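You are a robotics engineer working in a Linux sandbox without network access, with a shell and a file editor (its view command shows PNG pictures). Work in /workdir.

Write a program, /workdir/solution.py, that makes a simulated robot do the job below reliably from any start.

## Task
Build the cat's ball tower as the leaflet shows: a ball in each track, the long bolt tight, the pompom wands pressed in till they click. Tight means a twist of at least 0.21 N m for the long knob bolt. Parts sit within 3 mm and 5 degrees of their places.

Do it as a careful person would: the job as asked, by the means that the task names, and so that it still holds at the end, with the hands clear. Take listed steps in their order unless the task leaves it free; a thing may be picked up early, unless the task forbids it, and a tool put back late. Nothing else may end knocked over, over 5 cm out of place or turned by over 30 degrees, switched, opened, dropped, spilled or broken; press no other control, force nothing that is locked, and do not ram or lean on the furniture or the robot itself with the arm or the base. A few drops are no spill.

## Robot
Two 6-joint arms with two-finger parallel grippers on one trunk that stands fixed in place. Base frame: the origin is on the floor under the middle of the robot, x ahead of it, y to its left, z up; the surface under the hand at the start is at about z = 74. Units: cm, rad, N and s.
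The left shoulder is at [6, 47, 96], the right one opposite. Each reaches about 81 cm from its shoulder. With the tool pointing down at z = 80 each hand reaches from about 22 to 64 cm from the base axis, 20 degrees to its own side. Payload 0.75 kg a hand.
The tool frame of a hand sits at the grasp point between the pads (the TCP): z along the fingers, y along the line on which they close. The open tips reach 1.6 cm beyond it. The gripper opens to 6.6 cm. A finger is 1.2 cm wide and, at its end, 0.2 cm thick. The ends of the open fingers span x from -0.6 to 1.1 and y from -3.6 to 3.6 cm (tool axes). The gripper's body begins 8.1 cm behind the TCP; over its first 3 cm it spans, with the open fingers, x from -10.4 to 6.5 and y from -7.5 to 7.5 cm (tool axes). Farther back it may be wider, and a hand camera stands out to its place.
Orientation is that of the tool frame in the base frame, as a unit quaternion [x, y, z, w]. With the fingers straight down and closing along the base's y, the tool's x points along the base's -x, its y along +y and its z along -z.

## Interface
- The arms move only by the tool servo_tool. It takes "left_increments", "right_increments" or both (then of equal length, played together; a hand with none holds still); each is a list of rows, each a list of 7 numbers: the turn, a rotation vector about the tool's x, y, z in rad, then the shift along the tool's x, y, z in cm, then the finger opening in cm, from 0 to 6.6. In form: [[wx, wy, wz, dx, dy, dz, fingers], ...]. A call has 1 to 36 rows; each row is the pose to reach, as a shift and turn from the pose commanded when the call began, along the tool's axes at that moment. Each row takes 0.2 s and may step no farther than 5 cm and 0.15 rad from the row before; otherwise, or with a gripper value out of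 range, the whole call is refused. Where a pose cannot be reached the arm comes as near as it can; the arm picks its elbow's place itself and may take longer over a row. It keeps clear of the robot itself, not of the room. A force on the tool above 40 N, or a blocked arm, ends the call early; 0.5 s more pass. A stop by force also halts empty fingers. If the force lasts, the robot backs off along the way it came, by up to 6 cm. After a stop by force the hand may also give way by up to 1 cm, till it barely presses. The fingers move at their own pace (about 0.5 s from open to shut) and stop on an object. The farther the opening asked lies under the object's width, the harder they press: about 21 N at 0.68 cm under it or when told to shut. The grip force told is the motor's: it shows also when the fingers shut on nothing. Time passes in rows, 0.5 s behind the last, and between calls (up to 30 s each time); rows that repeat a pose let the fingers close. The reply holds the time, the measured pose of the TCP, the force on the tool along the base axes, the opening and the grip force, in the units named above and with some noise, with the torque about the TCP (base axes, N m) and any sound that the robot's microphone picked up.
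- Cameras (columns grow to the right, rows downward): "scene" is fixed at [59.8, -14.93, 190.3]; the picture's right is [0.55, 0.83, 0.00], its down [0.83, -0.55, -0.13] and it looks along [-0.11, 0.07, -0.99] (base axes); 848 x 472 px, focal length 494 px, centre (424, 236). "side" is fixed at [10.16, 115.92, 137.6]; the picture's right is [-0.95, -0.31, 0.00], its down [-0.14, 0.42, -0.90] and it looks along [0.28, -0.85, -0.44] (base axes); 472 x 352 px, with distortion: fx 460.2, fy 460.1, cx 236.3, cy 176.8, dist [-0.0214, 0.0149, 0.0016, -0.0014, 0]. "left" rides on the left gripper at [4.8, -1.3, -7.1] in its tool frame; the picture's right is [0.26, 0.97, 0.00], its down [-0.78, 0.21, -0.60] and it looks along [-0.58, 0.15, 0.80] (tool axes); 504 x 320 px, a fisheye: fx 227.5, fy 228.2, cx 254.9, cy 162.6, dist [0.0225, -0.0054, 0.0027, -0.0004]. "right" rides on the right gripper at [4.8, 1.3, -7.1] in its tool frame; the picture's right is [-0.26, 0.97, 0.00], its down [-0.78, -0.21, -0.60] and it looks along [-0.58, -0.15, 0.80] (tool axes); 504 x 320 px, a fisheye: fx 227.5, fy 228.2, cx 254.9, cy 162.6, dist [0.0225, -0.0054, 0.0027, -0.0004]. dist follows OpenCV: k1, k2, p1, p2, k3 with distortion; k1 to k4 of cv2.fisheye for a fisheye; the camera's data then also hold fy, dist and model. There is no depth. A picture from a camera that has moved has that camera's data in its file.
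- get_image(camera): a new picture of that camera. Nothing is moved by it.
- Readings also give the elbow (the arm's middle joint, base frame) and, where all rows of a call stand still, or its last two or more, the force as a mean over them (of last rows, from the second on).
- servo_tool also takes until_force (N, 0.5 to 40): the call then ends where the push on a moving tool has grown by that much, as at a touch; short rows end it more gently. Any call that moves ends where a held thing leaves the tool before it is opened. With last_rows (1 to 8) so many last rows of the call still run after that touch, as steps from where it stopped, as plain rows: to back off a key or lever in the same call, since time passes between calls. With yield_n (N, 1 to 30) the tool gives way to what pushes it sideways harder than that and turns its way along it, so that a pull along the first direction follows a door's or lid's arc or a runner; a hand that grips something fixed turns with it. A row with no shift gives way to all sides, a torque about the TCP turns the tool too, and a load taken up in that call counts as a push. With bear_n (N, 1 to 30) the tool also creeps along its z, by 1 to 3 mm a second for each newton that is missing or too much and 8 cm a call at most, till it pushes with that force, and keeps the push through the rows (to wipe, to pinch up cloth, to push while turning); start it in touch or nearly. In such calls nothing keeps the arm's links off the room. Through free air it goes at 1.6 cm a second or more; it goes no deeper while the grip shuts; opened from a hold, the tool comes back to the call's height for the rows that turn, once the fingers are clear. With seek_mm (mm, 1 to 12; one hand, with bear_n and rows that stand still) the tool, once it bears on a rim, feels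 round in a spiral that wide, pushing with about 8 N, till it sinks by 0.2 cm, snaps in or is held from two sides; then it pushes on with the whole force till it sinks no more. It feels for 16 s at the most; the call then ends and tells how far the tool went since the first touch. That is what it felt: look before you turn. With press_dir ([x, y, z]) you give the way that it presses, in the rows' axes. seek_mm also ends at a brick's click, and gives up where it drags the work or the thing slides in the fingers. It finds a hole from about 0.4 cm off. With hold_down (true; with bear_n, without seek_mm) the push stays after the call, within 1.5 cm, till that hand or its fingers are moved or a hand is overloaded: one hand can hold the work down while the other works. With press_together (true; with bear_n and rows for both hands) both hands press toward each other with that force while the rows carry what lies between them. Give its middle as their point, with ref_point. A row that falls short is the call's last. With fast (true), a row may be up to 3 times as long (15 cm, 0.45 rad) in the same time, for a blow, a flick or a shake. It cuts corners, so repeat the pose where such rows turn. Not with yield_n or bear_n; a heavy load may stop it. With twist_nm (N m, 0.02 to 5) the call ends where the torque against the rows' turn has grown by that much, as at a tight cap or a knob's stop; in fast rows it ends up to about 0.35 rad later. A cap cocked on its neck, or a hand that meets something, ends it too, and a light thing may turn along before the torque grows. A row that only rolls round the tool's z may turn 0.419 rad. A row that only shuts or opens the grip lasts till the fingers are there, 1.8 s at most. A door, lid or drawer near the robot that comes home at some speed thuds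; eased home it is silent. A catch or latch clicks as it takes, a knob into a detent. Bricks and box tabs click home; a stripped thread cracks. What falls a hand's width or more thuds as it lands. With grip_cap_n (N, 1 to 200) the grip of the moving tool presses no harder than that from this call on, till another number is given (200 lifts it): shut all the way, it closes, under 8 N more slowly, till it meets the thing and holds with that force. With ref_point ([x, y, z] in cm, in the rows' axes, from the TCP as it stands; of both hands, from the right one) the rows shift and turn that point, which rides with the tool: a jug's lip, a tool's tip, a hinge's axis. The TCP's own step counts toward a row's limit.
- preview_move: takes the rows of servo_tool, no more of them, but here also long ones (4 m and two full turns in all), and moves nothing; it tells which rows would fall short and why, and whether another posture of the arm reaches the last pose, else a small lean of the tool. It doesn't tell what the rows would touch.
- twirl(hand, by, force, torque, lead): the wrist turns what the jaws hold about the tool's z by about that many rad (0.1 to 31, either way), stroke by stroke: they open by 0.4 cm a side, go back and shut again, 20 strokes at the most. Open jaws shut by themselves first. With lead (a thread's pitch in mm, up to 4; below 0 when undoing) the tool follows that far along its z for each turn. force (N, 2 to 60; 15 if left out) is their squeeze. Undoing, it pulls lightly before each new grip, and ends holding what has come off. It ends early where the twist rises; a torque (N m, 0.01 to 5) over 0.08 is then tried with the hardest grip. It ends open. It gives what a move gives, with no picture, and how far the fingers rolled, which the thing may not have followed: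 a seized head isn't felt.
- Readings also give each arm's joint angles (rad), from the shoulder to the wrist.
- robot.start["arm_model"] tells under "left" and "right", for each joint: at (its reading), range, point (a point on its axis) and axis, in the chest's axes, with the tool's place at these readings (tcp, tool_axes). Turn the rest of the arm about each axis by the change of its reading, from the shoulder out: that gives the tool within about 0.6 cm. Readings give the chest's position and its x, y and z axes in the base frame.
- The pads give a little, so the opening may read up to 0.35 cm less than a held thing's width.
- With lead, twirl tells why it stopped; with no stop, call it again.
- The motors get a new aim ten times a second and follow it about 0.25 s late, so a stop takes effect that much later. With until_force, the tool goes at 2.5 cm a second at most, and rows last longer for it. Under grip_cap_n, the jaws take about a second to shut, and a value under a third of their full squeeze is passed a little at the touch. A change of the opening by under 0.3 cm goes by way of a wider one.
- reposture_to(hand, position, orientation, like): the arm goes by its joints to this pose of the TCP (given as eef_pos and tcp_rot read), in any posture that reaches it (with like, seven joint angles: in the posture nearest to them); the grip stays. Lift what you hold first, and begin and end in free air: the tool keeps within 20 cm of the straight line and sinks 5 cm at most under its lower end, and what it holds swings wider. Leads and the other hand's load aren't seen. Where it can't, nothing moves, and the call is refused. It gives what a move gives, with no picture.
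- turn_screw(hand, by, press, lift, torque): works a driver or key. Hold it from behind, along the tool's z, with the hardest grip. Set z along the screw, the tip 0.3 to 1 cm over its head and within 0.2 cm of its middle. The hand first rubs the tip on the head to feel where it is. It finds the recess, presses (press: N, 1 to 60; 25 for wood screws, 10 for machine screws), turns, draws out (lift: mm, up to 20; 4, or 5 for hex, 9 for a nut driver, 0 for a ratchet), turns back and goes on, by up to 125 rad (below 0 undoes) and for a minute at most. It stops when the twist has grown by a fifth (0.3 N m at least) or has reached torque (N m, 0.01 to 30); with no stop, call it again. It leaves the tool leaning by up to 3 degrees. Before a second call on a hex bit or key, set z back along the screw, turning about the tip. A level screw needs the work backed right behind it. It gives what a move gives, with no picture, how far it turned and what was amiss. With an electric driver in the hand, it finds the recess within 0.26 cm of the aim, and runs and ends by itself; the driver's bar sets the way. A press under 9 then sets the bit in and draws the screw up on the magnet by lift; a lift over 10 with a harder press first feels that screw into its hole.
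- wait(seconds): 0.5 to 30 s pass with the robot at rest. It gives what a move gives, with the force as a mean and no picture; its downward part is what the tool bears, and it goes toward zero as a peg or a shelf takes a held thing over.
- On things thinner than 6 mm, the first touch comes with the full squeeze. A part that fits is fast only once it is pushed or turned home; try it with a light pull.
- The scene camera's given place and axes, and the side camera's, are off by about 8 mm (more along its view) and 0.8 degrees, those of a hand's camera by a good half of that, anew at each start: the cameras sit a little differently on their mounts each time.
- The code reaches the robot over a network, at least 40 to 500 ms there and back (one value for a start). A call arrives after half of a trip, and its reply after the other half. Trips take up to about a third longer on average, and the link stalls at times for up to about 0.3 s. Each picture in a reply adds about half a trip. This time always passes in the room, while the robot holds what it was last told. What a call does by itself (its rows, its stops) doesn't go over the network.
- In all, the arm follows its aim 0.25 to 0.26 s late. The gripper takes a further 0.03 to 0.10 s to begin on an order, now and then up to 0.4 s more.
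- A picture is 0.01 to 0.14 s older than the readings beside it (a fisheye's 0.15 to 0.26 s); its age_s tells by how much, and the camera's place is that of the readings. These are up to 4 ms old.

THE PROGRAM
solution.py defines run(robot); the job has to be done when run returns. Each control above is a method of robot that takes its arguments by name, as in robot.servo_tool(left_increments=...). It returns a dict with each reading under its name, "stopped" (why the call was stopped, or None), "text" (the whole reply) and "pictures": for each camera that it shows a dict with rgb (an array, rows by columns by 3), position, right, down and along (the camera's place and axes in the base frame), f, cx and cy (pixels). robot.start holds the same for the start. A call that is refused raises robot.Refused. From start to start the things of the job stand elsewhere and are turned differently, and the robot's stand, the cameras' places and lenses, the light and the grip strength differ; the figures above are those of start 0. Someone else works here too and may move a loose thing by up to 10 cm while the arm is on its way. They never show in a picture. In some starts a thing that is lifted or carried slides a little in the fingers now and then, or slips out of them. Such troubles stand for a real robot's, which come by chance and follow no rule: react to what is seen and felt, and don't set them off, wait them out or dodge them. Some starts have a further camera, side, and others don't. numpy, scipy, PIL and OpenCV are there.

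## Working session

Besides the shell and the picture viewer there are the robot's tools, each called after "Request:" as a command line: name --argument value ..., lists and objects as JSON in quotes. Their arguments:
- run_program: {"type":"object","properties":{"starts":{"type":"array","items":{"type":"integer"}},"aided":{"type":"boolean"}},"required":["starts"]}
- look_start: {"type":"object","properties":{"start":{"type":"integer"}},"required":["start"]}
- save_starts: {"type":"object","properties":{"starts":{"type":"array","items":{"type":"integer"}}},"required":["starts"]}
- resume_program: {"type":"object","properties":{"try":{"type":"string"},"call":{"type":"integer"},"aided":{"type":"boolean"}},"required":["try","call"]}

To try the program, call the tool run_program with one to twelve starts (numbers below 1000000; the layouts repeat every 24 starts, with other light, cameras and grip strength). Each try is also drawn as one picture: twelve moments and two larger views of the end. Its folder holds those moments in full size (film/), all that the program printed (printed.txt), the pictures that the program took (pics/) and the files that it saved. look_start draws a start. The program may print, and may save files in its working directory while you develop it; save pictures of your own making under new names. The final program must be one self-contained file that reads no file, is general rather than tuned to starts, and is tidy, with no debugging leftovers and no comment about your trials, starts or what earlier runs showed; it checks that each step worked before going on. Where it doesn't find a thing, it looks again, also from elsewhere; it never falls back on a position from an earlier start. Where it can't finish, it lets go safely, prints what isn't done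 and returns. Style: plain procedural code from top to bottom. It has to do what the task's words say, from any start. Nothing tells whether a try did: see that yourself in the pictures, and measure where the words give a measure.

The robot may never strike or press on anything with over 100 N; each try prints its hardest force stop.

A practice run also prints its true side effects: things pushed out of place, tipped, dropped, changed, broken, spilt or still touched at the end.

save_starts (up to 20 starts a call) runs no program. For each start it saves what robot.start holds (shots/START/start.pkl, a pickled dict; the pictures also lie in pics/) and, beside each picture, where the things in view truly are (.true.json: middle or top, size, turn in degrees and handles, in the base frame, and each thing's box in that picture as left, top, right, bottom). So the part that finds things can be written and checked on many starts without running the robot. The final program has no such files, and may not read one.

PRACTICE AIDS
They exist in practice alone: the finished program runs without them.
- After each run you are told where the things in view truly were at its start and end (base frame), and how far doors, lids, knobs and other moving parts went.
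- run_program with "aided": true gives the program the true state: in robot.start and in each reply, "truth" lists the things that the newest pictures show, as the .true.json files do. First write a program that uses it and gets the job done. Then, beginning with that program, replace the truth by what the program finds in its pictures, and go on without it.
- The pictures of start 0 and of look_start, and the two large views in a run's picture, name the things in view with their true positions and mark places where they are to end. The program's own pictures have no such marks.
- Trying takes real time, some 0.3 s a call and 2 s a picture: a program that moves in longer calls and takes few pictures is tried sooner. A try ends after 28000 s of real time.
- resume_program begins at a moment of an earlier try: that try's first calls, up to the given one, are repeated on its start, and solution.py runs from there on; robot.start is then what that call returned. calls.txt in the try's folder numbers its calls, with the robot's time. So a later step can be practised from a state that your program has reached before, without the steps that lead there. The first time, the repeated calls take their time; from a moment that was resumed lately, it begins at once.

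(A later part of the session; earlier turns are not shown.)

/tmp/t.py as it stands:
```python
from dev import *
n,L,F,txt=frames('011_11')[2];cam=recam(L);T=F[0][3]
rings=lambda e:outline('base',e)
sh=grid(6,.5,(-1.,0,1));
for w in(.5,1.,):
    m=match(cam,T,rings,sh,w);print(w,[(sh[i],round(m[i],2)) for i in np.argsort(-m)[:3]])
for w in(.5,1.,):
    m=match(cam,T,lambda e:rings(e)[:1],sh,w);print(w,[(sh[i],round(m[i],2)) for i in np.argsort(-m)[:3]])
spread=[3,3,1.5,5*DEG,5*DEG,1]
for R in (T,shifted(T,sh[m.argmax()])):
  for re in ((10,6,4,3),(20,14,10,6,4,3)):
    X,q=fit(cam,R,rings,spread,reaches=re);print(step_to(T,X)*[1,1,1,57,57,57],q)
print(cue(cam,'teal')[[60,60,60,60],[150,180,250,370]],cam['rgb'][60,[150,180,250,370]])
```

```bash
cd /workdir && cat src/g_hand.py src/k_main.py src/x5.py src/y_dev.py
```

```text
# ---------------------------------------------------------------- taking parts

def see_part(cam, kind, guess, span, tilt=3 * DEG):
    """A part's pose near a guess, and how well it fits."""
    model = part_model(kind)
    spread = [span] * 3 + [tilt, tilt, max(tilt, 6 * DEG)]
    best = fit(cam, guess, model, spread, reaches=(10, 6, 3, 2))
    if best[1] < 0.8 or span > 0.6:
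        rough = search(cam, guess, model, span, max(span / 6, 0.1), np.linspace(-span, span, 7))
        best = best_of(best, fit(cam, rough, model, spread, guess, (10, 6, 3, 2)))
    if kind in LYING:
        rough = best[0] if best[1] > 0.5 else guess
        shifts = grid(0.6, 0.06, np.linspace(-0.6, 0.6, 5)) @ swing(UP, unit((rough - cam["T"])[:3, 3])).T
        rough = shifted(rough, shifts[agreement(cam, rough, model, shifts).argmax()])
        best = best_of(best, fit(cam, rough, model, spread, guess, (4, 3, 2)))
    keep_fit(cam, kind, *best, guess)  # dev
    return best


def locate(cam, thing):
    """Lays the map onto a close picture and finds the thing in it, also where it has been moved or has fallen."""
    kind, shifts = thing["kind"], grid(3, 0.25)
    near = [each for each in things("loose") + [top_disc()] if length(each["T"][:3, 3] - thing["T"][:3, 3]) < 18]
    votes = sum(match(cam, each["T"], lambda eye: outline(each["kind"], eye), shifts, 0.4) * (1 + (each is thing)) for each in near)
    votes = ndimage.gaussian_filter(votes.reshape(25, 25), 1).ravel() - 0.03 * length(shifts)
    guess = shifted(thing["T"], shifts[votes.argmax()])
    T, quality = fit_disc(cam, guess, kind, 2) if kind in DISCS else see_part(cam, kind, guess, 1.0)
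    keep_fit(cam, kind, T, quality, thing["T"])  # dev
    if quality < 0.7 and kind not in DISCS:
        for found in loose_in(cam, kind, around(guess[:3, 3], 8 if kind == "wand" else 3))[:2]:
            T, quality = best_of((T, quality), see_part(cam, kind, found["T"], 1.0, 8 * DEG))
    if quality < 0.55:
        raise Trouble(f"the {kind} is not where it was seen")
    shift_map(T[:3, 3] - thing["T"][:3, 3] if length((T - guess)[:2, 3]) < 1.2 else shifts[votes.argmax()])
    thing["T"] = T


def close_in(robot, hand, kind, T, grasp, backs):
    """Goes in along the fingers onto a grasp, looking at each of these distances. Gives the part's pose."""
    for back in backs:
        settle(robot, hand, drawn_back(T @ grasp, back), within=0.4, speed=2.0)
        cam = look(robot, hand)
        seen, quality = see_part(cam, kind, T, 0.5, 1.5 * DEG)
        if quality > 0.4:
            T = seen
        elif back:
            raise Trouble(f"the {kind} has gone from under the hand")
    adjust(robot, hand, T @ grasp)
    if length(miss_at(hand, T @ grasp, PINCH)[:3]) > 0.5:
        raise Trouble(f"the fingers do not get to the {kind}")
    return T


def take_hold(robot, hand, kind, T):
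    """Shuts the fingers on a part. Gives its pose in the tool's frame."""
    arm = ARMS[hand]
    grip = inverse(arm["tool"]) @ T
    fingers(robot, hand, WIDTHS[kind] + 0.5)
    fingers(robot, hand, 0)
    note("gap", kind, arm["gap"])  # dev
    if not max(WIDTHS[kind] - 0.45, 0.1) < arm["gap"] < WIDTHS[kind] + 0.35:
        fingers(robot, hand, WIDTHS[kind] + 1.5)
        raise Trouble(f"the fingers missed the {kind}")
    return grip @ FLIP if kind == "post" and apply(inverse(grip), PINCH)[2] < 0 else grip


def see_rod(cam, kind, tool, grip, span=0.64):
    """A slim part between the fingers, where it can only have slid and swung."""
    def score(turn):
        T = tool @ pose(PINCH, rot_y(turn * DEG)) @ pose(-PINCH) @ grip
        scores = agreement(cam, T, model, shifts) - 0.025 * length(shifts) / span - 0.001 * abs(turn)
        return shifted(T, shifts[scores.argmax()]), scores.max()

    model, shifts = part_model("thread" if kind == "bolt" else kind), grid(span, 0.08)[:, [0, 2, 1]] @ tool[:3, :3].T
    grip = pose(grip[:3, 3] * [1, 0, 1], swing(grip[:3, 2], unit(grip[:3, 2] * [1, 0, 1])) @ grip[:3, :3])
    axes, skew = np.kron(np.eye(2), tool[:3, :3]), (0.1 if kind == "bolt" else 1.5) * DEG
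    spread = axes / np.array([0.3, 0.02, 0.3, skew, 4 * DEG, skew]) ** 2 @ axes.T
    best = (None, -1)
    for turns in (np.linspace(-8, 8, 25 if kind == "bolt" else 5), range(-60, 61, 5)):
        if best[1] < 0.65:
            best = best_of(best, fit(cam, best_of(*map(score, turns))[0], model, spread, reaches=(4, 3, 2)))
    keep_fit(cam, kind, *best, tool @ grip)  # dev
    return best


def see_load(cam, hand, span=0.4):
    """Measures anew how a part sits in the fingers; for the shiny bolt one camera is not enough."""
    arm, load = ARMS[hand], ARMS[hand]["load"]
    if load["kind"] == "bolt":
        return 0.0
    if load["kind"] in LYING:
        T, quality = see_rod(cam, load["kind"], arm["tool"], load["grip"])
    else:
        T, quality = see_part(cam, load["kind"], arm["tool"] @ load["grip"], span)
        for turn in (0, -12, 12, -25, 25, -40, 40):
            if quality < 0.6:
                guess = arm["tool"] @ pose(PINCH, rot_y(turn * DEG)) @ pose(-PINCH) @ load["grip"]
                T, quality = best_of((T, quality), see_part(cam, load["kind"], guess, 1.0, 8 * DEG))
    if quality > 0.4:
        load["grip"] = inverse(arm["tool"]) @ T
    note("  grip", apply(inverse(load["grip"]), PINCH), load["grip"][:3, 2])  # dev
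    return quality


def on_tower(T):
    return length((T - WORLD["tower"])[:2, 3]) < SHAPES["base"][0][0]


def rank(thing, costs):
    """How late a loose thing is best taken, with the hand and grasp; early if the growing tower would get in the way."""
    def cheapest():
        return min((best_grasp(hand, thing, costs, 2 * failures_at(thing)) + (hand,) for hand in HANDS), key=lambda way: way[0])

    cost, grasp, hand = cheapest()
    if thing["kind"] == "ball" and not np.isfinite(cost) and not failures_at(thing):
        cost, grasp = -10, None
    elif np.isfinite(cost) and thing["kind"] in ("post", "ball") and length((thing["T"] - WORLD["tower"])[:2, 3]) < 30:
        WORLD["things"].append({"kind": "tower", "state": "fixed", "T": WORLD["tower"]})
        cost -= 1.5 * np.clip(cheapest()[0] - cost, 0, 25)
        WORLD["things"].pop()
    return cost + 6 * failures_at(thing) - 8 * thing["score"] - 30 * on_tower(thing["T"]), hand, thing, grasp


def pick_up(robot, kind, costs):
    """Takes the handiest loose part of a kind off the table. Gives the hand."""
    if not things("loose", kind):
        hunt(robot, kind)
    cost, hand, thing, grasp = min((rank(thing, costs) for thing in things("loose", kind)), key=lambda choice: choice[0])
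    note("pick", kind, hand, thing["T"][:3, 3], cost + 8 * thing["score"], "lean", *([] if grasp is None else [np.arccos(-grasp[2, 2]) / DEG, "z", apply(grasp, PINCH)[2]]), "lying" * int(thing["T"][2, 2] < .5))  # dev
    chance = 2 * failures_at(thing)
    WORLD["failures"].append((kind, thing["T"][:3, 3]))
    if np.isfinite(cost) and grasp is not None:
        park(robot, other(hand))
        ARMS[hand]["opening"] = 6.6
        travel(robot, hand, drawn_back(thing["T"] @ grasp, 11 if kind == "wand" else 9))
        cam = look(robot, hand)
    else:
        hand = nearest_hand(thing["T"][:3, 3])
        cam = look_down(robot, hand, thing["T"][:3, 3], 9, 45)
    if cam is None:
        raise Trouble(f"no hand can get at a {kind}")
    arm = ARMS[hand]
    locate(cam, thing)
    cost, grasp = best_grasp(hand, thing, costs, chance, arm["tool"])
    if not np.isfinite(cost):
        raise Trouble(f"the {hand} hand cannot get at the {kind}")
    tool = thing["T"] @ grasp
    if length(step_to(arm["tool"], drawn_back(tool, 10)) * [1, 1, 1, 15, 15, 15]) > 4:
        travel(robot, hand, drawn_back(tool, 10))
        locate(look(robot, hand), thing)
    room = room_for(hand, (thing["T"] @ grasp)[None], WIDTHS[kind] + 1.0, skip=thing)[0]
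    arm["opening"] = WIDTHS[kind] + (0.7 if chance else 1.0 + float(np.clip(room - 0.3, 0, 1.3)))
    if kind == "bolt":
        close_in(robot, hand, kind, thing["T"], drawn_back(grasp, 1.5), (2.5, 0))
        touch_down(robot, hand, 2.5)
        T = arm["tool"] @ inverse(grasp)
    else:
        T = close_in(robot, hand, kind, thing["T"], grasp, (3,) if kind == "ball" else (3.5, 0))
    thing["grip"] = take_hold(robot, hand, kind, T)
    thing["state"], arm["load"] = "held", thing
    if not on_tower(T):
        WORLD["free places"].append((kind, underside(kind, T)))
    glide(robot, hand, raised(arm["tool"], 5), 1.8)
    if see_load(look(robot, hand), hand, 1.0 if kind in HUB else 0.4) < 0.35 and kind in ("post", "wand"):
        glide(robot, hand, raised(arm["tool"], -5), 1.8, free=False)
        let_go(robot, hand)
        raise Trouble(f"what the hand took does not look like a {kind}")
    WORLD["failures"].pop()
    return hand


def let_go(robot, hand, back=5.0):
    arm = ARMS[hand]
    thing, arm["load"] = arm["load"], None
    fingers(robot, hand, WIDTHS[thing["kind"]] + 0.9)
    glide(robot, hand, drawn_back(arm["tool"], back), 1.8)


def set_down(robot, hand, costs=None):
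    """Puts the part where one of its kind, or a disc, has lain; with the costs of fitting it, so that it is easy to take."""
    arm, load = ARMS[hand], ARMS[hand]["load"]
    kind, grip = load["kind"], load["grip"]
    places = [place for was, place in WORLD["free places"] if was == kind != "bolt" or was in (HUB if kind == "bolt" else DISCS)]
    turns = [pose(R=aim(heading, lean * DEG)) for heading in HEADINGS[::2] for lean in range(-45, 50, 6)]
    tools = np.array([shifted(turn, place - underside(kind, turn @ grip)) for place in places for turn in turns])
    if not len(tools):
        raise Trouble(f"there is no place to put the {kind} down")
    slant = np.arccos(np.clip((tools @ grip)[:, 2, 2], -1, 1))
    unrest = slant if kind in DISCS else np.minimum(slant + (kind == "bolt"), np.abs(slant - np.pi / 2)) * (kind != "ball")
    cost = effort(hand, pose(2 * UP) @ tools, arm["gap"] + 1, rises=(4,), load=load) + 25 * unrest
    if costs and kind in LYING:
        likely = np.argsort(cost)[:30]
        for k in likely:
            cost[k] += min(min(best_grasp(each, dict(load, T=tools[k] @ grip), costs, 0)[0] for each in HANDS), 50) - 50
    if not np.isfinite(cost.min()):
        raise Trouble(f"the {hand} hand reaches no place to put the {kind} down")
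    note("set down", kind, cost.min())  # dev
    travel(robot, hand, raised(tools[cost.argmin()], 4))
    glide(robot, hand, tools[cost.argmin()], 1.2, free=False)
    WORLD["brought"] = False
    let_go(robot, hand)


def see_offer(cam, kind, guess):
    """A part that the other hand holds out, where the two arms' readings may disagree by several cm."""
    if kind in DISCS:
        return best_of(fit_disc(cam, guess, kind, 4), see_part(cam, kind, guess, 2.4, 5 * DEG))
    shifts = grid(7.5, 0.3, np.linspace(-4, 4, 5)) @ swing(UP, unit((guess - cam["T"])[:3, 3])).T
    scores, best = match(cam, guess, part_model(kind), shifts, 0.3) - 0.02 * length(shifts), (guess, 0.0)
    for _ in range(4):
        shift = shifts[scores.argmax()]
        scores[length(shifts - shift) < 1.4] = -1
        if best[1] < 0.7:
            best = best_of(best, see_part(cam, kind, shifted(guess, shift), 0.8, 6 * DEG))
    return best


def hand_over(robot, giver, tool, grasp):
    """Passes a part to the other hand, and gives that hand."""
    taker, thing = other(giver), ARMS[giver]["load"]
    kind = thing["kind"]
    travel(robot, giver, tool)
    see_load(look(robot, giver), giver)
    T = ARMS[giver]["tool"] @ thing["grip"]
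    ARMS[taker]["opening"] = 6.6
    travel(robot, taker, drawn_back(T @ grasp, 8))
    T, quality = see_offer(look(robot, taker), kind, T)
    if quality < 0.48:
        raise Trouble(f"the {taker} hand does not see the {kind} held out to it")
    ARMS[taker]["opening"] = min(WIDTHS[kind] + 2.8, 6.6)
    T = close_in(robot, taker, kind, T, grasp, (5, 2.5, 0))
    thing["grip"] = take_hold(robot, taker, kind, T)
    ARMS[taker]["load"] = thing
    let_go(robot, giver)
    see_load(look(robot, taker), taker, 1.0 if kind in HUB else 0.4)
    return taker


def best_placing(hand, poses):
    """Of these poses in the tower's frame, the one that suits the part as it is held; None if none does."""
    load = ARMS[hand]["load"]
    cost = placing_effort(hand, load["kind"], poses, inverse(load["grip"]))
    note("placing", cost.min())  # dev
    return poses[cost.argmin()] if np.isfinite(cost.min()) else None


def sits_well(kind, grip):
    """Whether a part is held so that the hand's camera sees its lower end on the way into a hole."""
    if kind == "bolt":
        return grip[2, 2] < -0.15 and grip[0, 2] < 0 and apply(inverse(grip), PINCH)[2] < -13.3
    return kind not in LYING or grip[2, 2] < -0.55 and grip[0, 2] < 0.1


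def fetch(robot, kind, place):
    """Gets a part into a hand that can fit it. Gives the hand and the part's pose to be in the tower's frame."""
    costs = fitting_costs(kind, place)
    hand = next((hand for hand in HANDS if ARMS[hand]["load"]), None) or pick_up(robot, kind, costs)
    for _ in range(4):
        grip = ARMS[hand]["load"]["grip"]
        if sits_well(kind, grip):
            park(robot, other(hand))
            goal = best_placing(hand, placings(kind, place, grip))
            if goal is not None:
                return hand, goal
        meeting = None if kind == "bolt" and np.isfinite(costs[hand].min()) else plan_meeting(hand, costs)
        if meeting is None:
            break
        hand = hand_over(robot, hand, *meeting)
    set_down(robot, hand, costs)
    raise Trouble(f"the {kind} does not come to sit well in a hand")


# ---------------------------------------------------------------- the job

def farthest_first(points):
    tower = WORLD["tower"]
    shoulder = ARMS[nearest_hand(tower[:3, 3])]["shoulder"]
    return sorted(points, key=lambda point: -length(apply(tower, point) - shoulder))


def leaflet_steps():
    """The parts in the leaflet's order, each with its place."""
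    steps = []
    for floor, (below, above) in enumerate(zip(DISCS, DISCS[1:])):
        top = 5.0 * floor
        steps += [("post", pose(hole + (top + 1.5) * UP)) for hole in farthest_first(hole_places(below))]
        steps.append(("ball", pose([(HUB[below] + SHAPES[below][0][0] - RIM) / 2, 0, top - GROOVE + BALL])))
        steps.append((above, pose((top + 3.0 - SHAPES[above][0][1]) * UP)))
    roof = steps[-1][1][2, 3]
    steps.append(("bolt", pose((roof + 2.2) * UP)))
    return steps + [("wand", pose(hole + (roof + 1.2) * UP)) for hole in farthest_first(hole_places("roof"))]


def fit_part(robot, kind, place):
    """Gets one part into its place, unless the last one that left the fingers has come to sit there."""
    action = {"post": fit_post, "ball": fit_ball, "bolt": fit_bolt, "wand": fit_wand}.get(kind, fit_disc_on_posts)
    there = WORLD["brought"] and not any(arm["load"] for arm in ARMS.values()) and in_place(robot, kind, place)
    WORLD["brought"] = False
    if not there and not action(robot, kind, place):
        raise Trouble(f"the {kind} does not sit in its place")
    WORLD["brought"] = False
    SOUNDS.clear()
    add_to_tower(kind, place)


def back_off(robot):
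    """Gets both hands out of whatever they are near."""
    for hand in empty_first():
        arm = ARMS[hand]
        if arm["load"] and arm["load"]["kind"] == "wand" and clicked():
            let_go(robot, hand)
        load = arm["load"]
        if not load and arm["opening"] < arm["gap"] + 0.1 and arm["gap"] < 6:
            fingers(robot, hand, arm["gap"] + 0.8, grip_cap_n=200)
        if room_for(hand, arm["tool"][None], arm["gap"], load=load)[0] > 3:
            continue
        goal = drawn_back(arm["tool"], 4)
        if load:
            foot, top = underside(load["kind"], arm["tool"] @ load["grip"]), top_disc()["T"][:3, 3]
            goal = raised(arm["tool"], max(4, (top[2] + 5 - foot[2]) * (length((foot - top)[:2]) < 4)))
        glide(robot, hand, goal, 1.5)


def keep_trying(robot, action, *details):
    """Does one step, beginning anew with a fresh look at the table after each mishap."""
    for attempt in range(7):
        try:
            if attempt:
                back_off(robot)
            if things("built"):
                survey(robot)
            for hand in HANDS:
                if ARMS[hand]["load"] and attempt % 2 == 0:
                    set_down(robot, hand)
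                    survey(robot)
            return action(robot, *details)
        except Trouble as trouble:
            note("TROUBLE", trouble)  # dev
            DEV["troubles"].append(str(trouble))  # dev
            if len(DEV["troubles"]) > DEV["patience"]: raise  # dev
            last = trouble
    raise last


def run(robot):
    robot=Spy(robot);DEV['truth']=robot.truth;set_up_arms(robot);done=0
    key=int(round(abs(robot.start['left_eef_pos'][0])*100))
    DEV.update(cap=(200,14)[key//2%2],push=(4,8)[key//4%2],twist=.3,strokes=40);note('key',key,DEV['cap'],DEV['push'])
    try:
        keep_trying(robot,find_base)
        keep_trying(robot,find_holder)
        steps=WORLD['steps']=leaflet_steps()
        for i,(kind,place) in enumerate(steps):
            keep_state(i);keep_trying(robot,fit_part,kind,place)
            if kind=='bolt': keep_state('tighten');keep_trying(robot,tighten_bolt,place)
            done+=1
        for h in HANDS: park(robot,h)
    except Exception as e: note(traceback.format_exc());print(repr(e)[:100])
    keep_state('end');print('done',done,len(DEV['troubles']))
DEV["patience"]=8
import pickle, time, traceback, sys
np.set_printoptions(precision=2, suppress=True, linewidth=220)
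DEV = {"n": 0, "t": 0.0, "calls": 0, "troubles": [], "patience": 5}


def note(*a):
    with open("log.txt", "a") as f:
        print("[%d %.0fs]" % (DEV["calls"], DEV["t"]), *[round(float(x), 2) if isinstance(x, (float, np.floating)) else x for x in a], file=f)


def keep_look(cam, hand):
    DEV["n"] += 1
    cam["n"], cam["T0"] = DEV["n"], cam["T"]
    d = {k: v for k, v in cam.items() if k not in ("rgb", "free", "cues")}
    d.update(hand=hand, png=cv2.imencode(".png", DEV["raw"][..., ::-1])[1], call=DEV["calls"])
    if hand in ARMS:
        d.update(tool=ARMS[hand]["tool"], gap=ARMS[hand]["gap"])
    with open("looks.pkl", "ab") as f:
        pickle.dump(d, f)
    note("look", DEV["n"], hand)


def keep_fit(cam, kind, T, quality, prior=None, quiet=False):
    with open("fits.pkl", "ab") as f:
        back = cam["T0"] @ inverse(cam["T"])
        pickle.dump((cam.get("n"), kind, back @ T, quality, None if prior is None else back @ prior, [(t["kind"], t["place"]) for t in things("built")] if kind == "tower" else None), f)
    if not quiet: note("  fit", kind, "q", quality, T[:3, 3], "axis", T[:3, 2], "" if prior is None else step_to(prior, T) * [1, 1, 1, 57, 57, 57])


def keep_state(tag, *extra):
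    with open("states.pkl", "ab") as f:
        pickle.dump((DEV["calls"], DEV["t"], tag, {h: dict(a, eye={k: v for k, v in a["eye"].items() if k not in ("rgb", "cues")}) for h, a in ARMS.items()}, {k: v for k, v in globals().get("WORLD", {}).items() if k != "view"}, extra), f)
    note("STATE", tag)


class Spy:
    def __init__(self, robot):
        self.r = robot
        self.start = robot.start
        self.Refused = robot.Refused
        self.truth = robot.start.get("truth")

    def __getattr__(self, name):
        def call(**k):
            r = getattr(self.r, name)(**k)
            DEV["calls"] += 1
            DEV["t"] = r.get("time_s", DEV["t"])
            if r.get("truth"):
                self.truth = DEV["truth"] = r["truth"]
            if name == "get_image":
                DEV["raw"] = np.asarray(r["pictures"][k["camera"]]["rgb"])
            else:
                with open("moves.pkl", "ab") as f:
                    pickle.dump((DEV["calls"], name, k, {h: ARMS[h].get("command") for h in HANDS}, {a: b for a, b in r.items() if a not in ("pictures", "text")}), f)
            plain = ("eef_pos", "tcp_rot", "contact_force", "wrist_torque", "finger_gap", "grasp_force", "joint angles", "elbow", "mean force", "z of")
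            extra = {a: b for a, b in r.items() if b is not None and not a.endswith(plain) and not a.startswith(("chest", "stopped in", "stops so")) and a not in ("text", "truth", "pictures", "time_s", "taken")}
            if extra:
                note("  !!", name, extra)
            return r
        return call


def true_things(name):
    return [t for t in DEV["truth"] if name in t["name"]]


def note_part(hand, tag="part"):
    X = part_now(hand)
    kind = ARMS[hand]["load"]["kind"]
    extra = ""
    if DEV.get("truth") and tag == "part" and kind in DISCS:
        name = {"wide": "wide", "narrow": "narrow", "roof": "roof"}[kind]
        a, b = true_things(name), true_things("base")
        if a and b:
            R = WORLD["tower"][:3, :3]
            extra = ("TRUE", R.T @ (np.array(a[0]["centre"]) - b[0]["centre"]), "yaw", wrap(a[0]["yaw"] - b[0]["yaw"], 120), "tilt", a[0]["tilt"], "base", b[0]["centre"])
    note("  ", tag, kind, "foot", apply(X, SHAPES[kind][0][1] * UP), "axis", X[:2, 2] * 57.3, "yaw", wrap(bearing(X[:3, 0]) / DEG, 120), "F", ARMS[hand]["force"], *extra)
```

```bash
cd /workdir && cat src/h_fit.py; cat tools/t.py tools/dev.py
```

```text
# ---------------------------------------------------------------- guiding a part by sight
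# Poses named X, goal or place are in the tower's frame, whose origin is the middle of the base's top.
# Each arm keeps the tower's pose as it follows from that arm's own readings.

def part_now(hand):
    return inverse(ARMS[hand]["tower"]) @ ARMS[hand]["tool"] @ ARMS[hand]["load"]["grip"]


def tool_for(hand, X):
    return ARMS[hand]["tower"] @ X @ inverse(ARMS[hand]["load"]["grip"])


def sight(robot, hand):
    """Measures with a hand's own camera where its part is."""
    arm, load = ARMS[hand], ARMS[hand]["load"]
    cam = look(robot, hand)
    see_load(cam, hand)
    see_tower(hand, cam, [(load["kind"], arm["tool"] @ load["grip"], 2)])
    note_part(hand)  # dev


def viewpoints(hand, marks, busy):
    """Poses from which a free hand sees these points while the other works at the poses busy, and their costs."""
    arm, worker, count = ARMS[hand], ARMS[other(hand)], 8000
    heading, rise, distance, roll = DICE.uniform([0, 22 * DEG, 20, 0], [2 * np.pi, 52 * DEG, 38, 2 * np.pi], (count, 4)).T
    eyes = marks[0] + distance[:, None] * (level(heading) * np.cos(rise)[:, None] + UP * np.sin(rise)[:, None])
    along = unit(unit(marks - eyes[:, None]).mean(1) + DICE.normal(0, 0.14, (count, 3)))
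    right = unit(np.cross(along, UP))
    right = right * np.cos(roll)[:, None] + np.cross(along, right) * np.sin(roll)[:, None]
    views = np.tile(np.eye(4), (count, 1, 1))
    views[:, :3] = np.stack([right, np.cross(along, right), along, eyes], 2)
    tools = views @ inverse(arm["mount"])
    in_sight = sample(arm["eye"]["free"], project(arm["eye"], (marks - tools[:, None, :3, 3]) @ tools[:, :3, :3]))
    cost = 0.2 * distance + ((rise - 36 * DEG) / (12 * DEG)) ** 2 + 10 * (2 - in_sight.mean(1) - in_sight[:, 0])
    keep = np.argsort(cost + strain(hand, tools))[:900]
    tools, eyes, cost = tools[keep], eyes[keep], cost[keep]

    body = np.concatenate([placed(busy, hand_spheres(worker["gap"])[3::4]), placed(busy, PALM), link_spheres(other(hand), busy)], 1)
    load = placed(busy @ worker["load"]["grip"], part_spheres(worker["load"]["kind"]))
    own = np.concatenate([placed(tools, hand_spheres(6.6)[::4]), placed(tools, PALM), link_spheres(hand, tools)], 1)
    apart = np.minimum(between(own, np.vstack([*body, *load])), room_for(hand, tools, 6.6) + 1)
    lines = eyes[:, None] + (marks[0] - eyes[:, None]) * np.linspace(0, 0.8, 12)[:, None]
    hidden = between(np.concatenate([lines, 0 * lines[..., :1]], 2), body[-1])
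    cost += effort(hand, tools, 6.6) + np.where(apart > 3, 0.5 * np.maximum(6 - apart, 0) ** 2, np.inf)
    if not np.isfinite(cost.min()):
        raise Trouble("the free hand finds no place to watch from")
    return tools, cost + np.maximum(3.5 - hidden, 0) ** 2


def watch(robot, hand, margin, viewpoint=None):
    """A picture by the other hand, less this hand, in the tower's frame; taken from a new viewpoint if one is given."""
    arm, load, watcher = ARMS[hand], ARMS[hand]["load"], ARMS[other(hand)]
    if viewpoint is not None:
        watcher.update(opening=6.6, tower=WORLD["tower"])
        travel(robot, other(hand), viewpoint)
        note("view", apply(inverse(WORLD["tower"]), (viewpoint @ watcher["mount"])[:3, 3]))  # dev
    cam = look(robot, other(hand))
    part = watcher["tower"] @ part_now(hand)
    cover_fingers(cam, part @ inverse(load["grip"]), arm["gap"])
    cover_spheres(cam, placed(part @ inverse(load["grip"]), PALM), 0.3)
    see_tower(other(hand), cam, [(load["kind"], part, margin)], viewpoint is None)
    return dict(cam, T=inverse(watcher["tower"]) @ cam["T"])


def watch_disc(robot, hand, span=0.5):
    """Measures with the other hand's camera where this hand's disc is."""
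    arm, load = ARMS[hand], ARMS[hand]["load"]
    cam = watch(robot, hand, int(3 + 6 * span))
    X, quality = see_part(cam, load["kind"], part_now(hand), span, 5 * DEG)
    if span > 1 or quality < 0.6:
        X, quality = best_of((X, quality), fit_disc(cam, X, load["kind"], 1.5))
    if quality < 0.4:
        raise Trouble(f"the {load['kind']} is not to be seen over the tower")
    R = arm["tower"][:3, :3] @ X[:3, :3]
    part = pose(apply(arm["tool"], PINCH) - R @ apply(inverse(load["grip"]), PINCH), R)
    load["grip"], arm["tower"] = inverse(arm["tool"]) @ part, part @ inverse(X)
    note_part(hand)  # dev


def watch_bolt(robot, hand, span=0.4):
    """Measures where the bolt is: its own hand sees how the fingers stand to the tower, the other sees it from the side."""
    arm, load = ARMS[hand], ARMS[hand]["load"]
    sight(robot, hand)
    cam = watch(robot, hand, int(3 + 6 * span))
    T, quality = see_rod(dict(cam, T=arm["tower"] @ cam["T"]), "bolt", arm["tool"], load["grip"], span)
    if quality < 0.4:
        raise Trouble("the bolt is not to be seen over the tower")
    load["grip"] = inverse(arm["tool"]) @ T
    note("  grip", apply(inverse(load["grip"]), PINCH), load["grip"][:3, 2])  # dev
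    note_part(hand)  # dev


def see_knob(hand, cam, place, highest):
    """The middle of the knob of the bolt in the tower, up to this height over its place; None where there is no knob."""
    arm, model = ARMS[hand], part_model("knob")
    see_tower(hand, cam, [("knob", arm["tower"] @ raised(place, height), 4) for height in (0, 1)])
    T = arm["tower"] @ place
    shifts = grid(1.2, 0.2, np.arange(-0.4, highest, 0.2))
    shifts = shifts[length(shifts[:, :2]) < 0.35 + 0.06 * shifts[:, 2]]
    shifts = shifts[match(cam, T, model, shifts, 0.3).argmax()] + grid(0.3, 0.06, np.linspace(-0.3, 0.3, 9))
    scores = agreement(cam, T, model, shifts) + match(cam, T, model, shifts, 0.15)
    scores -= length(shifts[:, :2]) / (3 + np.abs(shifts[:, 2]))
    keep_fit(cam, "knob", shifted(T, shifts[scores.argmax()]), scores.max(), T)  # dev
    return T[:3, 3] + shifts[scores.argmax()] if scores.max() > 0.55 else None


def clicked():
    """Whether the present part has been heard to snap in, and not to pop out again."""
    sounds = " ".join(SOUNDS)
    return max(sounds.rfind("snap"), sounds.rfind("click")) > sounds.rfind("pop")


def seated(hand, cam, kind, goal, still=False):
    """Whether a hand's picture shows a part that has been let go in its place."""
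    arm = ARMS[hand]
    see_tower(hand, cam, [(kind, arm["tower"] @ goal, 6)], still)
    cam = dict(cam, T=inverse(arm["tower"]) @ cam["T"])
    for thing in things("built", kind):
        if length((thing["place"] - cam["T"])[:3, 3]) < length((goal - cam["T"])[:3, 3]):
            cover_part(cam, kind, thing["place"])
    X, quality = best_of(*(see_part(cam, kind, raised(goal, height), 0.2) for height in (0, PIN)))
    offset, tilt = (X - goal)[:3, 3], np.arccos(min(X[2, 2], 1)) / DEG
    if kind not in DISCS:
        offset, tilt = np.cross(offset, unit((goal - cam["T"])[:3, 3])), tilt / 2.5
    note("seat", kind, (X - goal)[:3, 3], length(offset), tilt, quality)  # dev
    return quality > 0.45 and length(offset) < 0.3 and tilt < 2.5


def ball_in_track(robot, place):
    """Whether the scene camera shows a red patch of a ball's size anywhere along the top track."""
    survey(robot)
    patch = np.vstack([0 * UP, level(np.arange(8) * np.pi / 4)])
    centres = np.vstack([circle(place[2, 3] * UP, place[0, 3] + out, 120, "", 0)[0] for out in (-0.5, 0, 0.5)])
    red = sample(cue(WORLD["view"], "red"), project(WORLD["view"], apply(WORLD["tower"], centres[:, None] + patch)))
    note("ball score", np.percentile(red, 30, axis=1).max())  # dev
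    return np.percentile(red, 30, axis=1).max() > 1.5


def in_place(robot, kind, place):
    """Takes a fresh look at whether a part is in its place."""
    if kind == "wand":
        return clicked()
    if kind in ("ball", "bolt"):
        return (ball_in_track if kind == "ball" else sink_bolt)(robot, place)
    point = apply(WORLD["tower"], place[:3, 3])
    hand = nearest_hand(point)
    short = (13 if kind in DISCS else 3) * level(bearing(point - ARMS[hand]["shoulder"]))
    cam = look_down(robot, hand, point - short, 9, 25)
    return cam is not None and seated(hand, cam, kind, place)


# ---------------------------------------------------------------- fitting parts

def hover(robot, hand, goal, height):
    ARMS[hand]["tower"], WORLD["brought"] = WORLD["tower"], True
    travel(robot, hand, tool_for(hand, raised(goal, height)))


def height_over(hand, goal):
    return part_now(hand)[2, 3] - goal[2, 3]


def foot_of(hand):
    """The middle of the part's lower end, in the tool's frame."""
    load = ARMS[hand]["load"]
    return apply(load["grip"], SHAPES[load["kind"]][0][1] * UP)


def steer(robot, hand, X, within):
    adjust(robot, hand, tool_for(hand, X), foot_of(hand), within)


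def lower(robot, hand, X, stride=0.12):
    """Inches the part down to this pose, slowly while it is off its line, and no more than a light push where it is stopped."""
    tool, foot = tool_for(hand, X), foot_of(hand)
    way, trace = 0.5 - miss_at(hand, tool, foot)[2], []
    for _ in range(22):
        miss = miss_at(hand, tool, foot)
        trace.append("%.1f/%.1f" % (10 * length(miss[:2]), -10 * miss[2]))  # dev
        if miss[2] > -0.04 or way < 0:
            break
        miss[2] = -stride * np.clip(2 - length(miss[:2]) / (0.8 * stride), 0.2, 1)
        way += miss[2]
        inch(robot, hand, miss, foot)
    note("lower", *trace)  # dev


def bear_down(robot, hand, way, force):
    """Goes straight down by the way that is left, and pushes there with this force."""
    tool = ARMS[hand]["tool"]
    path = joints(hand, np.array([raised(tool, -max(way, 0) * share) for share in (0.35, 0.7, 1, 1, 1)]))
    return follow(robot, hand, path, -force * np.linspace(0.2, 1, 5)[:, None] * UP, free=False, until_force=40)


def thread_pins(robot, hand, goal, measure):
    """Lowers a part from just above its place until pins and holes have met."""
    def offset():
        return miss_at(hand, tool_for(hand, shifted(goal, error)), foot_of(hand))

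    arm, kind, error = ARMS[hand], ARMS[hand]["load"]["kind"], np.zeros(3)
    for attempt in range(8):
        for again in range(3):
            if again or attempt:
                glide(robot, hand, tool_for(hand, shifted(goal, (PIN + 1.8) * UP + error)), 1.5)
            steer(robot, hand, shifted(goal, (PIN + 0.55) * UP + error), 0.3)
            measure(robot, hand)
            shoulder_sinking = arm["play"][1] > 0
            if length(offset() * [1, 1, 0, 12, 12, 6]) < 0.55 and shoulder_sinking:
                break
        aside = error + level(attempt * 2.4) * 0.13 * (attempt > 1)
        lower(robot, hand, shifted(goal, aside + (PIN - 0.5) * UP))
        if kind == "wand" and clicked():
            return
        measure(robot, hand)
        over = height_over(hand, goal) - PIN
        if over < -0.25 and length(offset()[:2]) < 0.3 and part_now(hand)[2, 2] > np.cos(8 * DEG):
            note("threaded", kind, attempt)  # dev
            return
        if measure is sight:
            # The foot stands on the disc, so what it seems to lack in height is an error along the line of sight.
            way = arm["tower"][:3, :3].T @ arm["tool"][:3, :3] @ (foot_of(hand) - arm["mount"][:3, 3])
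            error = 0.7 * np.clip(over * way / min(way[2], -2), -0.5, 0.5) * [1, 1, 0]
            note("  error", error)  # dev
        glide(robot, hand, raised(arm["tool"], 1.8), 1.0)
        measure(robot, hand)
    raise Trouble(f"the {kind} does not go into its place")


def fit_post(robot, kind, place):
    hand, goal = fetch(robot, kind, place)
    hover(robot, hand, goal, 5.5)
    sight(robot, hand)
    thread_pins(robot, hand, goal, sight)
    bear_down(robot, hand, height_over(hand, goal), 6)
    relax(robot, hand)
    let_go(robot, hand)
    return seated(hand, look(robot, hand), kind, goal)


def fit_wand(robot, kind, place):
    """Sets a wand into its hole and presses it in till it clicks."""
    hand, goal = fetch(robot, kind, place)
    hover(robot, hand, goal, 5.5)
    sight(robot, hand)
    thread_pins(robot, hand, goal, sight)
    for force in (4, 8, 12, 16):
        if not clicked():
            bear_down(robot, hand, height_over(hand, goal), force)
            note_part(hand, "pushed")  # dev
    relax(robot, hand)
    if not clicked():
        raise Trouble("the wand does not click in")
    let_go(robot, hand)
    seated(hand, look(robot, hand), kind, goal)  # dev
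    return clicked()


def fit_ball(robot, kind, place):
    hand, goal = fetch(robot, kind, place)
    hover(robot, hand, goal, 5.0)
    sight(robot, hand)
    steer(robot, hand, raised(goal, 1.8), 0.3)
    sight(robot, hand)
    steer(robot, hand, raised(goal, 0.2), 0.2)
    let_go(robot, hand)
    return ball_in_track(robot, place)


def fit_disc_on_posts(robot, kind, place):
    hand, goal = fetch(robot, kind, place)
    hover(robot, hand, goal, 9.0)
    radius = SHAPES[kind][0][0]
    marks = np.vstack([0 * UP, circle(0 * UP, radius, 12, "", 0)[0], circle(-5 * UP, radius + 1.5, 12, "", 0)[0]])
    busy = np.array([tool_for(hand, raised(goal, height)) for height in (9, 6, 3, 0)])
    tools, costs = viewpoints(other(hand), apply(WORLD["tower"] @ goal, marks), busy)
    watch(robot, hand, 12, tools[costs.argmin()])
    glide(robot, hand, tool_for(hand, raised(goal, 4.0)))
    watch_disc(robot, hand, 2.5)
    steer(robot, hand, raised(goal, 3.0), 0.5)
    thread_pins(robot, hand, goal, watch_disc)
    bear_down(robot, hand, height_over(hand, goal), 8 if kind == "roof" else 1)
    relax(robot, hand)
    watch_disc(robot, hand)  # dev
    let_go(robot, hand)
    return seated(other(hand), look(robot, other(hand)), kind, goal, True)


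def fit_bolt(robot, kind, place):
    """Feeds the bolt through the roof as far as the fingers can follow, and lets it slide on down."""
    hand, goal = fetch(robot, kind, place)
    mouth = raised(goal, SHAFT - PIN)
    hover(robot, hand, mouth, 5.5)
    sight(robot, hand)
    steer(robot, hand, raised(mouth, 3.2), 0.5)
    marks = np.vstack([np.outer([0, -1, 1, 2, 3, 18, 19, 20, 21], UP), circle(-2.2 * UP, 7, 10, "", 0)[0]])
    busy = np.array([tool_for(hand, raised(mouth, height)) for height in (5, -2, 1.5)])
    tools, costs = viewpoints(other(hand), apply(WORLD["tower"] @ goal, marks), busy)
    ways = unit((tools @ ARMS[other(hand)]["mount"] - WORLD["tower"])[:, :2, 3])
    watch(robot, hand, 12, tools[(costs + 2 / (0.01 + (ways @ busy[0, :2, 1]) ** 2)).argmin()])
    watch_bolt(robot, hand, 1.6)
    thread_pins(robot, hand, mouth, watch_bolt)
    lowest = BOLT_RELEASE - apply(inverse(ARMS[hand]["load"]["grip"]), PINCH)[2]
    X = part_now(hand)
    lower(robot, hand, raised(X, lowest - height_over(hand, goal)), 0.25)
    if height_over(hand, goal) > SHAFT - 1.3:
        raise Trouble("the bolt does not go through the roof")
    relax(robot, hand)
    WORLD["things"].append({"kind": "mast", "state": "fixed", "T": WORLD["tower"] @ place})
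    ARMS[hand]["load"] = None
    for opening in (1.0, 1.1, 5.5):
        fingers(robot, hand, opening)
        look(robot, other(hand))  # dev
    glide(robot, hand, drawn_back(ARMS[hand]["tool"], 6), 1.8)
    return sink_bolt(robot, place)


def sink_bolt(robot, place):
    """Whether the bolt is down in the tower. Where its tip has caught on a disc, the knob is lifted, centred and let go."""
    hand = nearest_hand(WORLD["tower"][:3, 3])
    arm = ARMS[hand]
    for attempt in range(10):
        cam = look_down(robot, hand, apply(WORLD["tower"], place[:3, 3]), 14, 45)
        knob = cam and see_knob(hand, cam, place, SHAFT - 1)
        seat = apply(arm["tower"], place[:3, 3])
        if knob is None or knob[2] - seat[2] < 2.5:
            WORLD["things"] = [thing for thing in WORLD["things"] if thing["kind"] != "mast"]
            return knob is not None
        note("stuck", knob - seat)  # dev
        start, angle = plan_strokes(hand, knob, things("fixed", "mast"))
        grasp = pinching(0 * UP, rot_z(-angle * (attempt % 2)) @ start[:3, :3])
        travel(robot, hand, drawn_back(pose(knob) @ grasp, 7))
        close_in(robot, hand, "knob", pose(knob), grasp, (0,))
        fingers(robot, hand, 0, grip_cap_n=10)
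        aside = (seat - knob) * [1, 1, 0] + 0.3 * level(attempt * 2.4) * (attempt > 1)
        glide(robot, hand, shifted(arm["tool"], aside + UP), 1.0, free=False)
        fingers(robot, hand, 6.6, grip_cap_n=200)
        glide(robot, hand, drawn_back(arm["tool"], 6), 1.8)
    raise Trouble("the bolt does not go through the discs")


def plan_strokes(hand, knob, skip):
    """The tool's pose on the knob at the start of a stroke, with as little lean as the reach allows, and the stroke's angle."""
    toward, best = bearing(knob - ARMS[hand]["shoulder"]), (np.inf, None, 0)
    for lean in range(0, 46, 5):
        for half in (45, 35, 25):
            tools = np.array([pinching(knob, aim(toward + turn * DEG, lean * DEG)) for turn in np.linspace(half, -half, 7)])
            cost = effort(hand, tools, 4.5, backs=(3,), skip=next(iter(skip), None)).max() + lean / 6 + 90 / half
            best = min(best, (cost, tools[0], 2 * half * DEG), key=lambda choice: choice[0])
    if not np.isfinite(best[0]):
        raise Trouble("no hand can turn the bolt's knob")
    note("strokes", best[0], np.arccos(-best[1][2, 2]) / DEG, best[2] / DEG)  # dev
    return best[1:]


def grip_knob(robot, hand, place, R):
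    """Shuts the fingers on the bolt's knob, with the tool turned so. Gives the knob's middle."""
    arm = ARMS[hand]
    for _ in range(3):
        knob = see_knob(hand, look(robot, hand), place, 2.5)
        if knob is None:
            raise Trouble("the bolt's knob is not to be seen")
        tool = pinching(knob + 0.2 * UP, R)
        near = length(miss_at(hand, tool, PINCH)[:3]) < 0.6
        adjust(robot, hand, tool, within=0.17)
        if near:
            break
    fingers(robot, hand, 0)
    if not 2.6 < arm["gap"] < 3.5:
        raise Trouble("the fingers missed the bolt's knob")
    return knob


def turn_knob(robot, hand, knob, gripped, angle, **options):
    """Turns on up to this angle from where the knob was gripped, pressing so that the tower does not turn along.

    Gives the twist as the wrist's last joint reads it, friction included; None if a rise of the twist ended the turn.
    """
    arm = ARMS[hand]
    turns = np.linspace(step_to(gripped, arm["tool"])[5], -angle, 24)
    path = paced(hand, joints(hand, np.array([pose(knob, rot_z(turn)) @ pose(-knob) @ gripped for turn in turns])), 3.5)
    reply = follow(robot, hand, path, np.tile(-4 * UP, (len(path), 1)), free=False, **options)
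    return None if reply["stopped"] else arm["torque"] @ arm["tool"][:3, 2] / arm["tool"][2, 2]


def tighten_bolt(robot, place):
    """Screws the knob down in long strokes while it runs free, then in small steps that each measure the twist."""
    hand = nearest_hand(WORLD["tower"][:3, 3])
    arm, idle = ARMS[hand], WORLD["idle twists"]
    start, angle = plan_strokes(hand, apply(WORLD["tower"] @ place, 0.6 * UP), things("built", "bolt"))
    arm.update(opening=4.8, tower=WORLD["tower"])
    travel(robot, hand, drawn_back(start, 4))
    resisting, twists, twist, done = False, [], 0.0, False
    for stroke in range(int(7 * 2 * np.pi / angle)):
        knob = grip_knob(robot, hand, place, start[:3, :3])
        gripped, turned = arm["tool"], 0.0
        while turned < angle - 2 * DEG and not done:
            if resisting:
                turned += 5 * DEG
                twists.append(turn_knob(robot, hand, knob, gripped, turned) - np.median(idle or 0))
                twist = np.convolve(twists, np.ones(3) / 3).max()
                done = twist > TIGHT + 0.09 or len(twists) > 22
                if len(twists) > 3 and np.mean(twists) < 0.08:
                    resisting, twists, done = False, [], False
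            else:
                reading = turn_knob(robot, hand, knob, gripped, angle, twist_nm=0.13)
                turned = -step_to(gripped, arm["tool"])[5] if reading is None else angle
                idle += [] if reading is None else [reading]
                resisting = reading is None or reading > np.median(idle) + 0.1
            note("stroke", stroke, turned / DEG, "h", knob[2] - (arm["tower"] @ place)[2, 3], "tower", arm["tower"][:2, 3], bearing(arm["tower"][:3, 0]) / DEG, "idle", np.array(idle[-1:]), resisting, np.array(twists[-1:]), twist, [t["yaw"] for t in DEV.get("truth") or [] if t["name"] in ("long knob bolt", "tower roof", "ball tower base")])  # dev
        relax(robot, hand)
        fingers(robot, hand, 4.8)
        if done:
            break
        glide(robot, hand, pinching(knob + 0.2 * UP, start[:3, :3]), 4.4)
    glide(robot, hand, drawn_back(arm["tool"], 5), 1.8)
    if not done or twist < TIGHT:
        raise Trouble("the bolt does not get tight")


from dev import *
for tag in (3,8,13):
    load_state('012_27',tag);steps=WORLD['steps'];t=time.time();costs=fitting_costs('ball',steps[tag][1]);print(time.time()-t)
    b=max(things('loose','ball'),key=lambda t:t['T'][0,3]);G=grasps('ball')
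    for p in ((66.9,-4.4,76.7),(66.8,-2.4,77),(67.5,-2.,76.2),(62,-3,76.7),(62,0,75.8),(70,-12,75.8)):
        b['T']=pose(p);o=[]
        for h in HANDS:
            c,g=best_grasp(h,b,costs,0);k=np.abs(G-g).sum((2,3)).min(1).argmin();o+=[round(c,1),styles('ball')[k][2:] if np.isfinite(c) else '']
        print(tag,p,[round(length((p-ARMS[h]['shoulder'])[:2])) for h in HANDS],*o)
import sys; sys.path.insert(0,'/workdir/tools')
import pickle,glob,os,json,time
for f in sorted(glob.glob('/workdir/src/[a-w]_*.py')): exec(compile(open(f).read(),f,'exec'))
from mont import mont
np.set_printoptions(precision=2,suppress=True,linewidth=200)
def draw(cam,items,s=1.0,mask=True,text=None):
    im=np.clip(cam['rgb'][...,::-1],0,255).astype(np.uint8).copy()
    if mask:
        e=cv2.morphologyEx((cam['free']>.5).astype(np.uint8),cv2.MORPH_GRADIENT,np.ones((2,2),np.uint8))>0; im[e]=(255,80,0)
    im=cv2.resize(im,None,fx=s,fy=s,interpolation=cv2.INTER_CUBIC)
    for T,model in items:
        for e in edges_for(cam,T,model):
            for u in project(cam,apply(T,e[0])):
                if np.abs(u).max()<3000: cv2.circle(im,tuple(np.round((u+.5)*s-.5).astype(int)),int(s>1.9),(255,0,255) if e[3] in('white','teal','bright') else (0,255,0),-1)
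    if text: cv2.putText(im,text,(3,im.shape[0]-6),0,.45,(255,255,255),1)
    return im
def unpickle(f):
    out=[]
    if not os.path.exists(f): return out
    with open(f,'rb') as F:
        while True:
            try: out.append(pickle.load(F))
            except Exception: return out
def rundir(r): return r if os.path.isdir(r) else sorted(glob.glob('/workdir/runs/'+r.replace('_','_start')))[0]
def recam(d):
    raw=cv2.imdecode(d['png'],1);cam=dict(d,raw=raw,rgb=cv2.GaussianBlur(raw[...,::-1].astype(np.float32),(0,0),.6),cues={})
    cam['free']=np.ones(raw.shape[:2],np.float32)
    if 'tool' in d: cover_fingers(cam,d['tool'],d['gap'])
    return cam
def looks(r): return {d['n']:d for d in unpickle(rundir(r)+'/looks.pkl')}
ARMS['left']['shoulder']=np.array([6.01,46.99,96.01]);ARMS['right']['shoulder']=np.array([6.01,-47.01,96.01])
def note(*a,**k): pass
keep_fit=keep_look=note_part=note
def set_built(b):
    WORLD['things']=[];WORLD['tower']=np.eye(4)
    for k,p in b: add_to_tower(k,p)
def frames(r):
    """per look: (n, look dict, list of fits, log text after it)"""
    import re
    L=looks(r);F=unpickle(rundir(r)+'/fits.pkl');parts=re.split(r'\] look (\d+) ',open(rundir(r)+'/log.txt').read());txt=dict(zip(map(int,parts[1::2]),parts[2::2]))
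    return [(n,L[n],[f[1:] for f in F if f[0]==n],txt.get(n,'')) for n in L]
def load_state(r,tag=None):
    S=unpickle(rundir(r)+'/states.pkl');s=S[0] if tag is None else [s for s in S if s[2]==tag][0]
    for h in HANDS: ARMS[h].update(s[3][h])
    WORLD.update(s[4]);WORLD['things']=[t for t in WORLD['things'] if t['kind'] in SHAPES];return s
```

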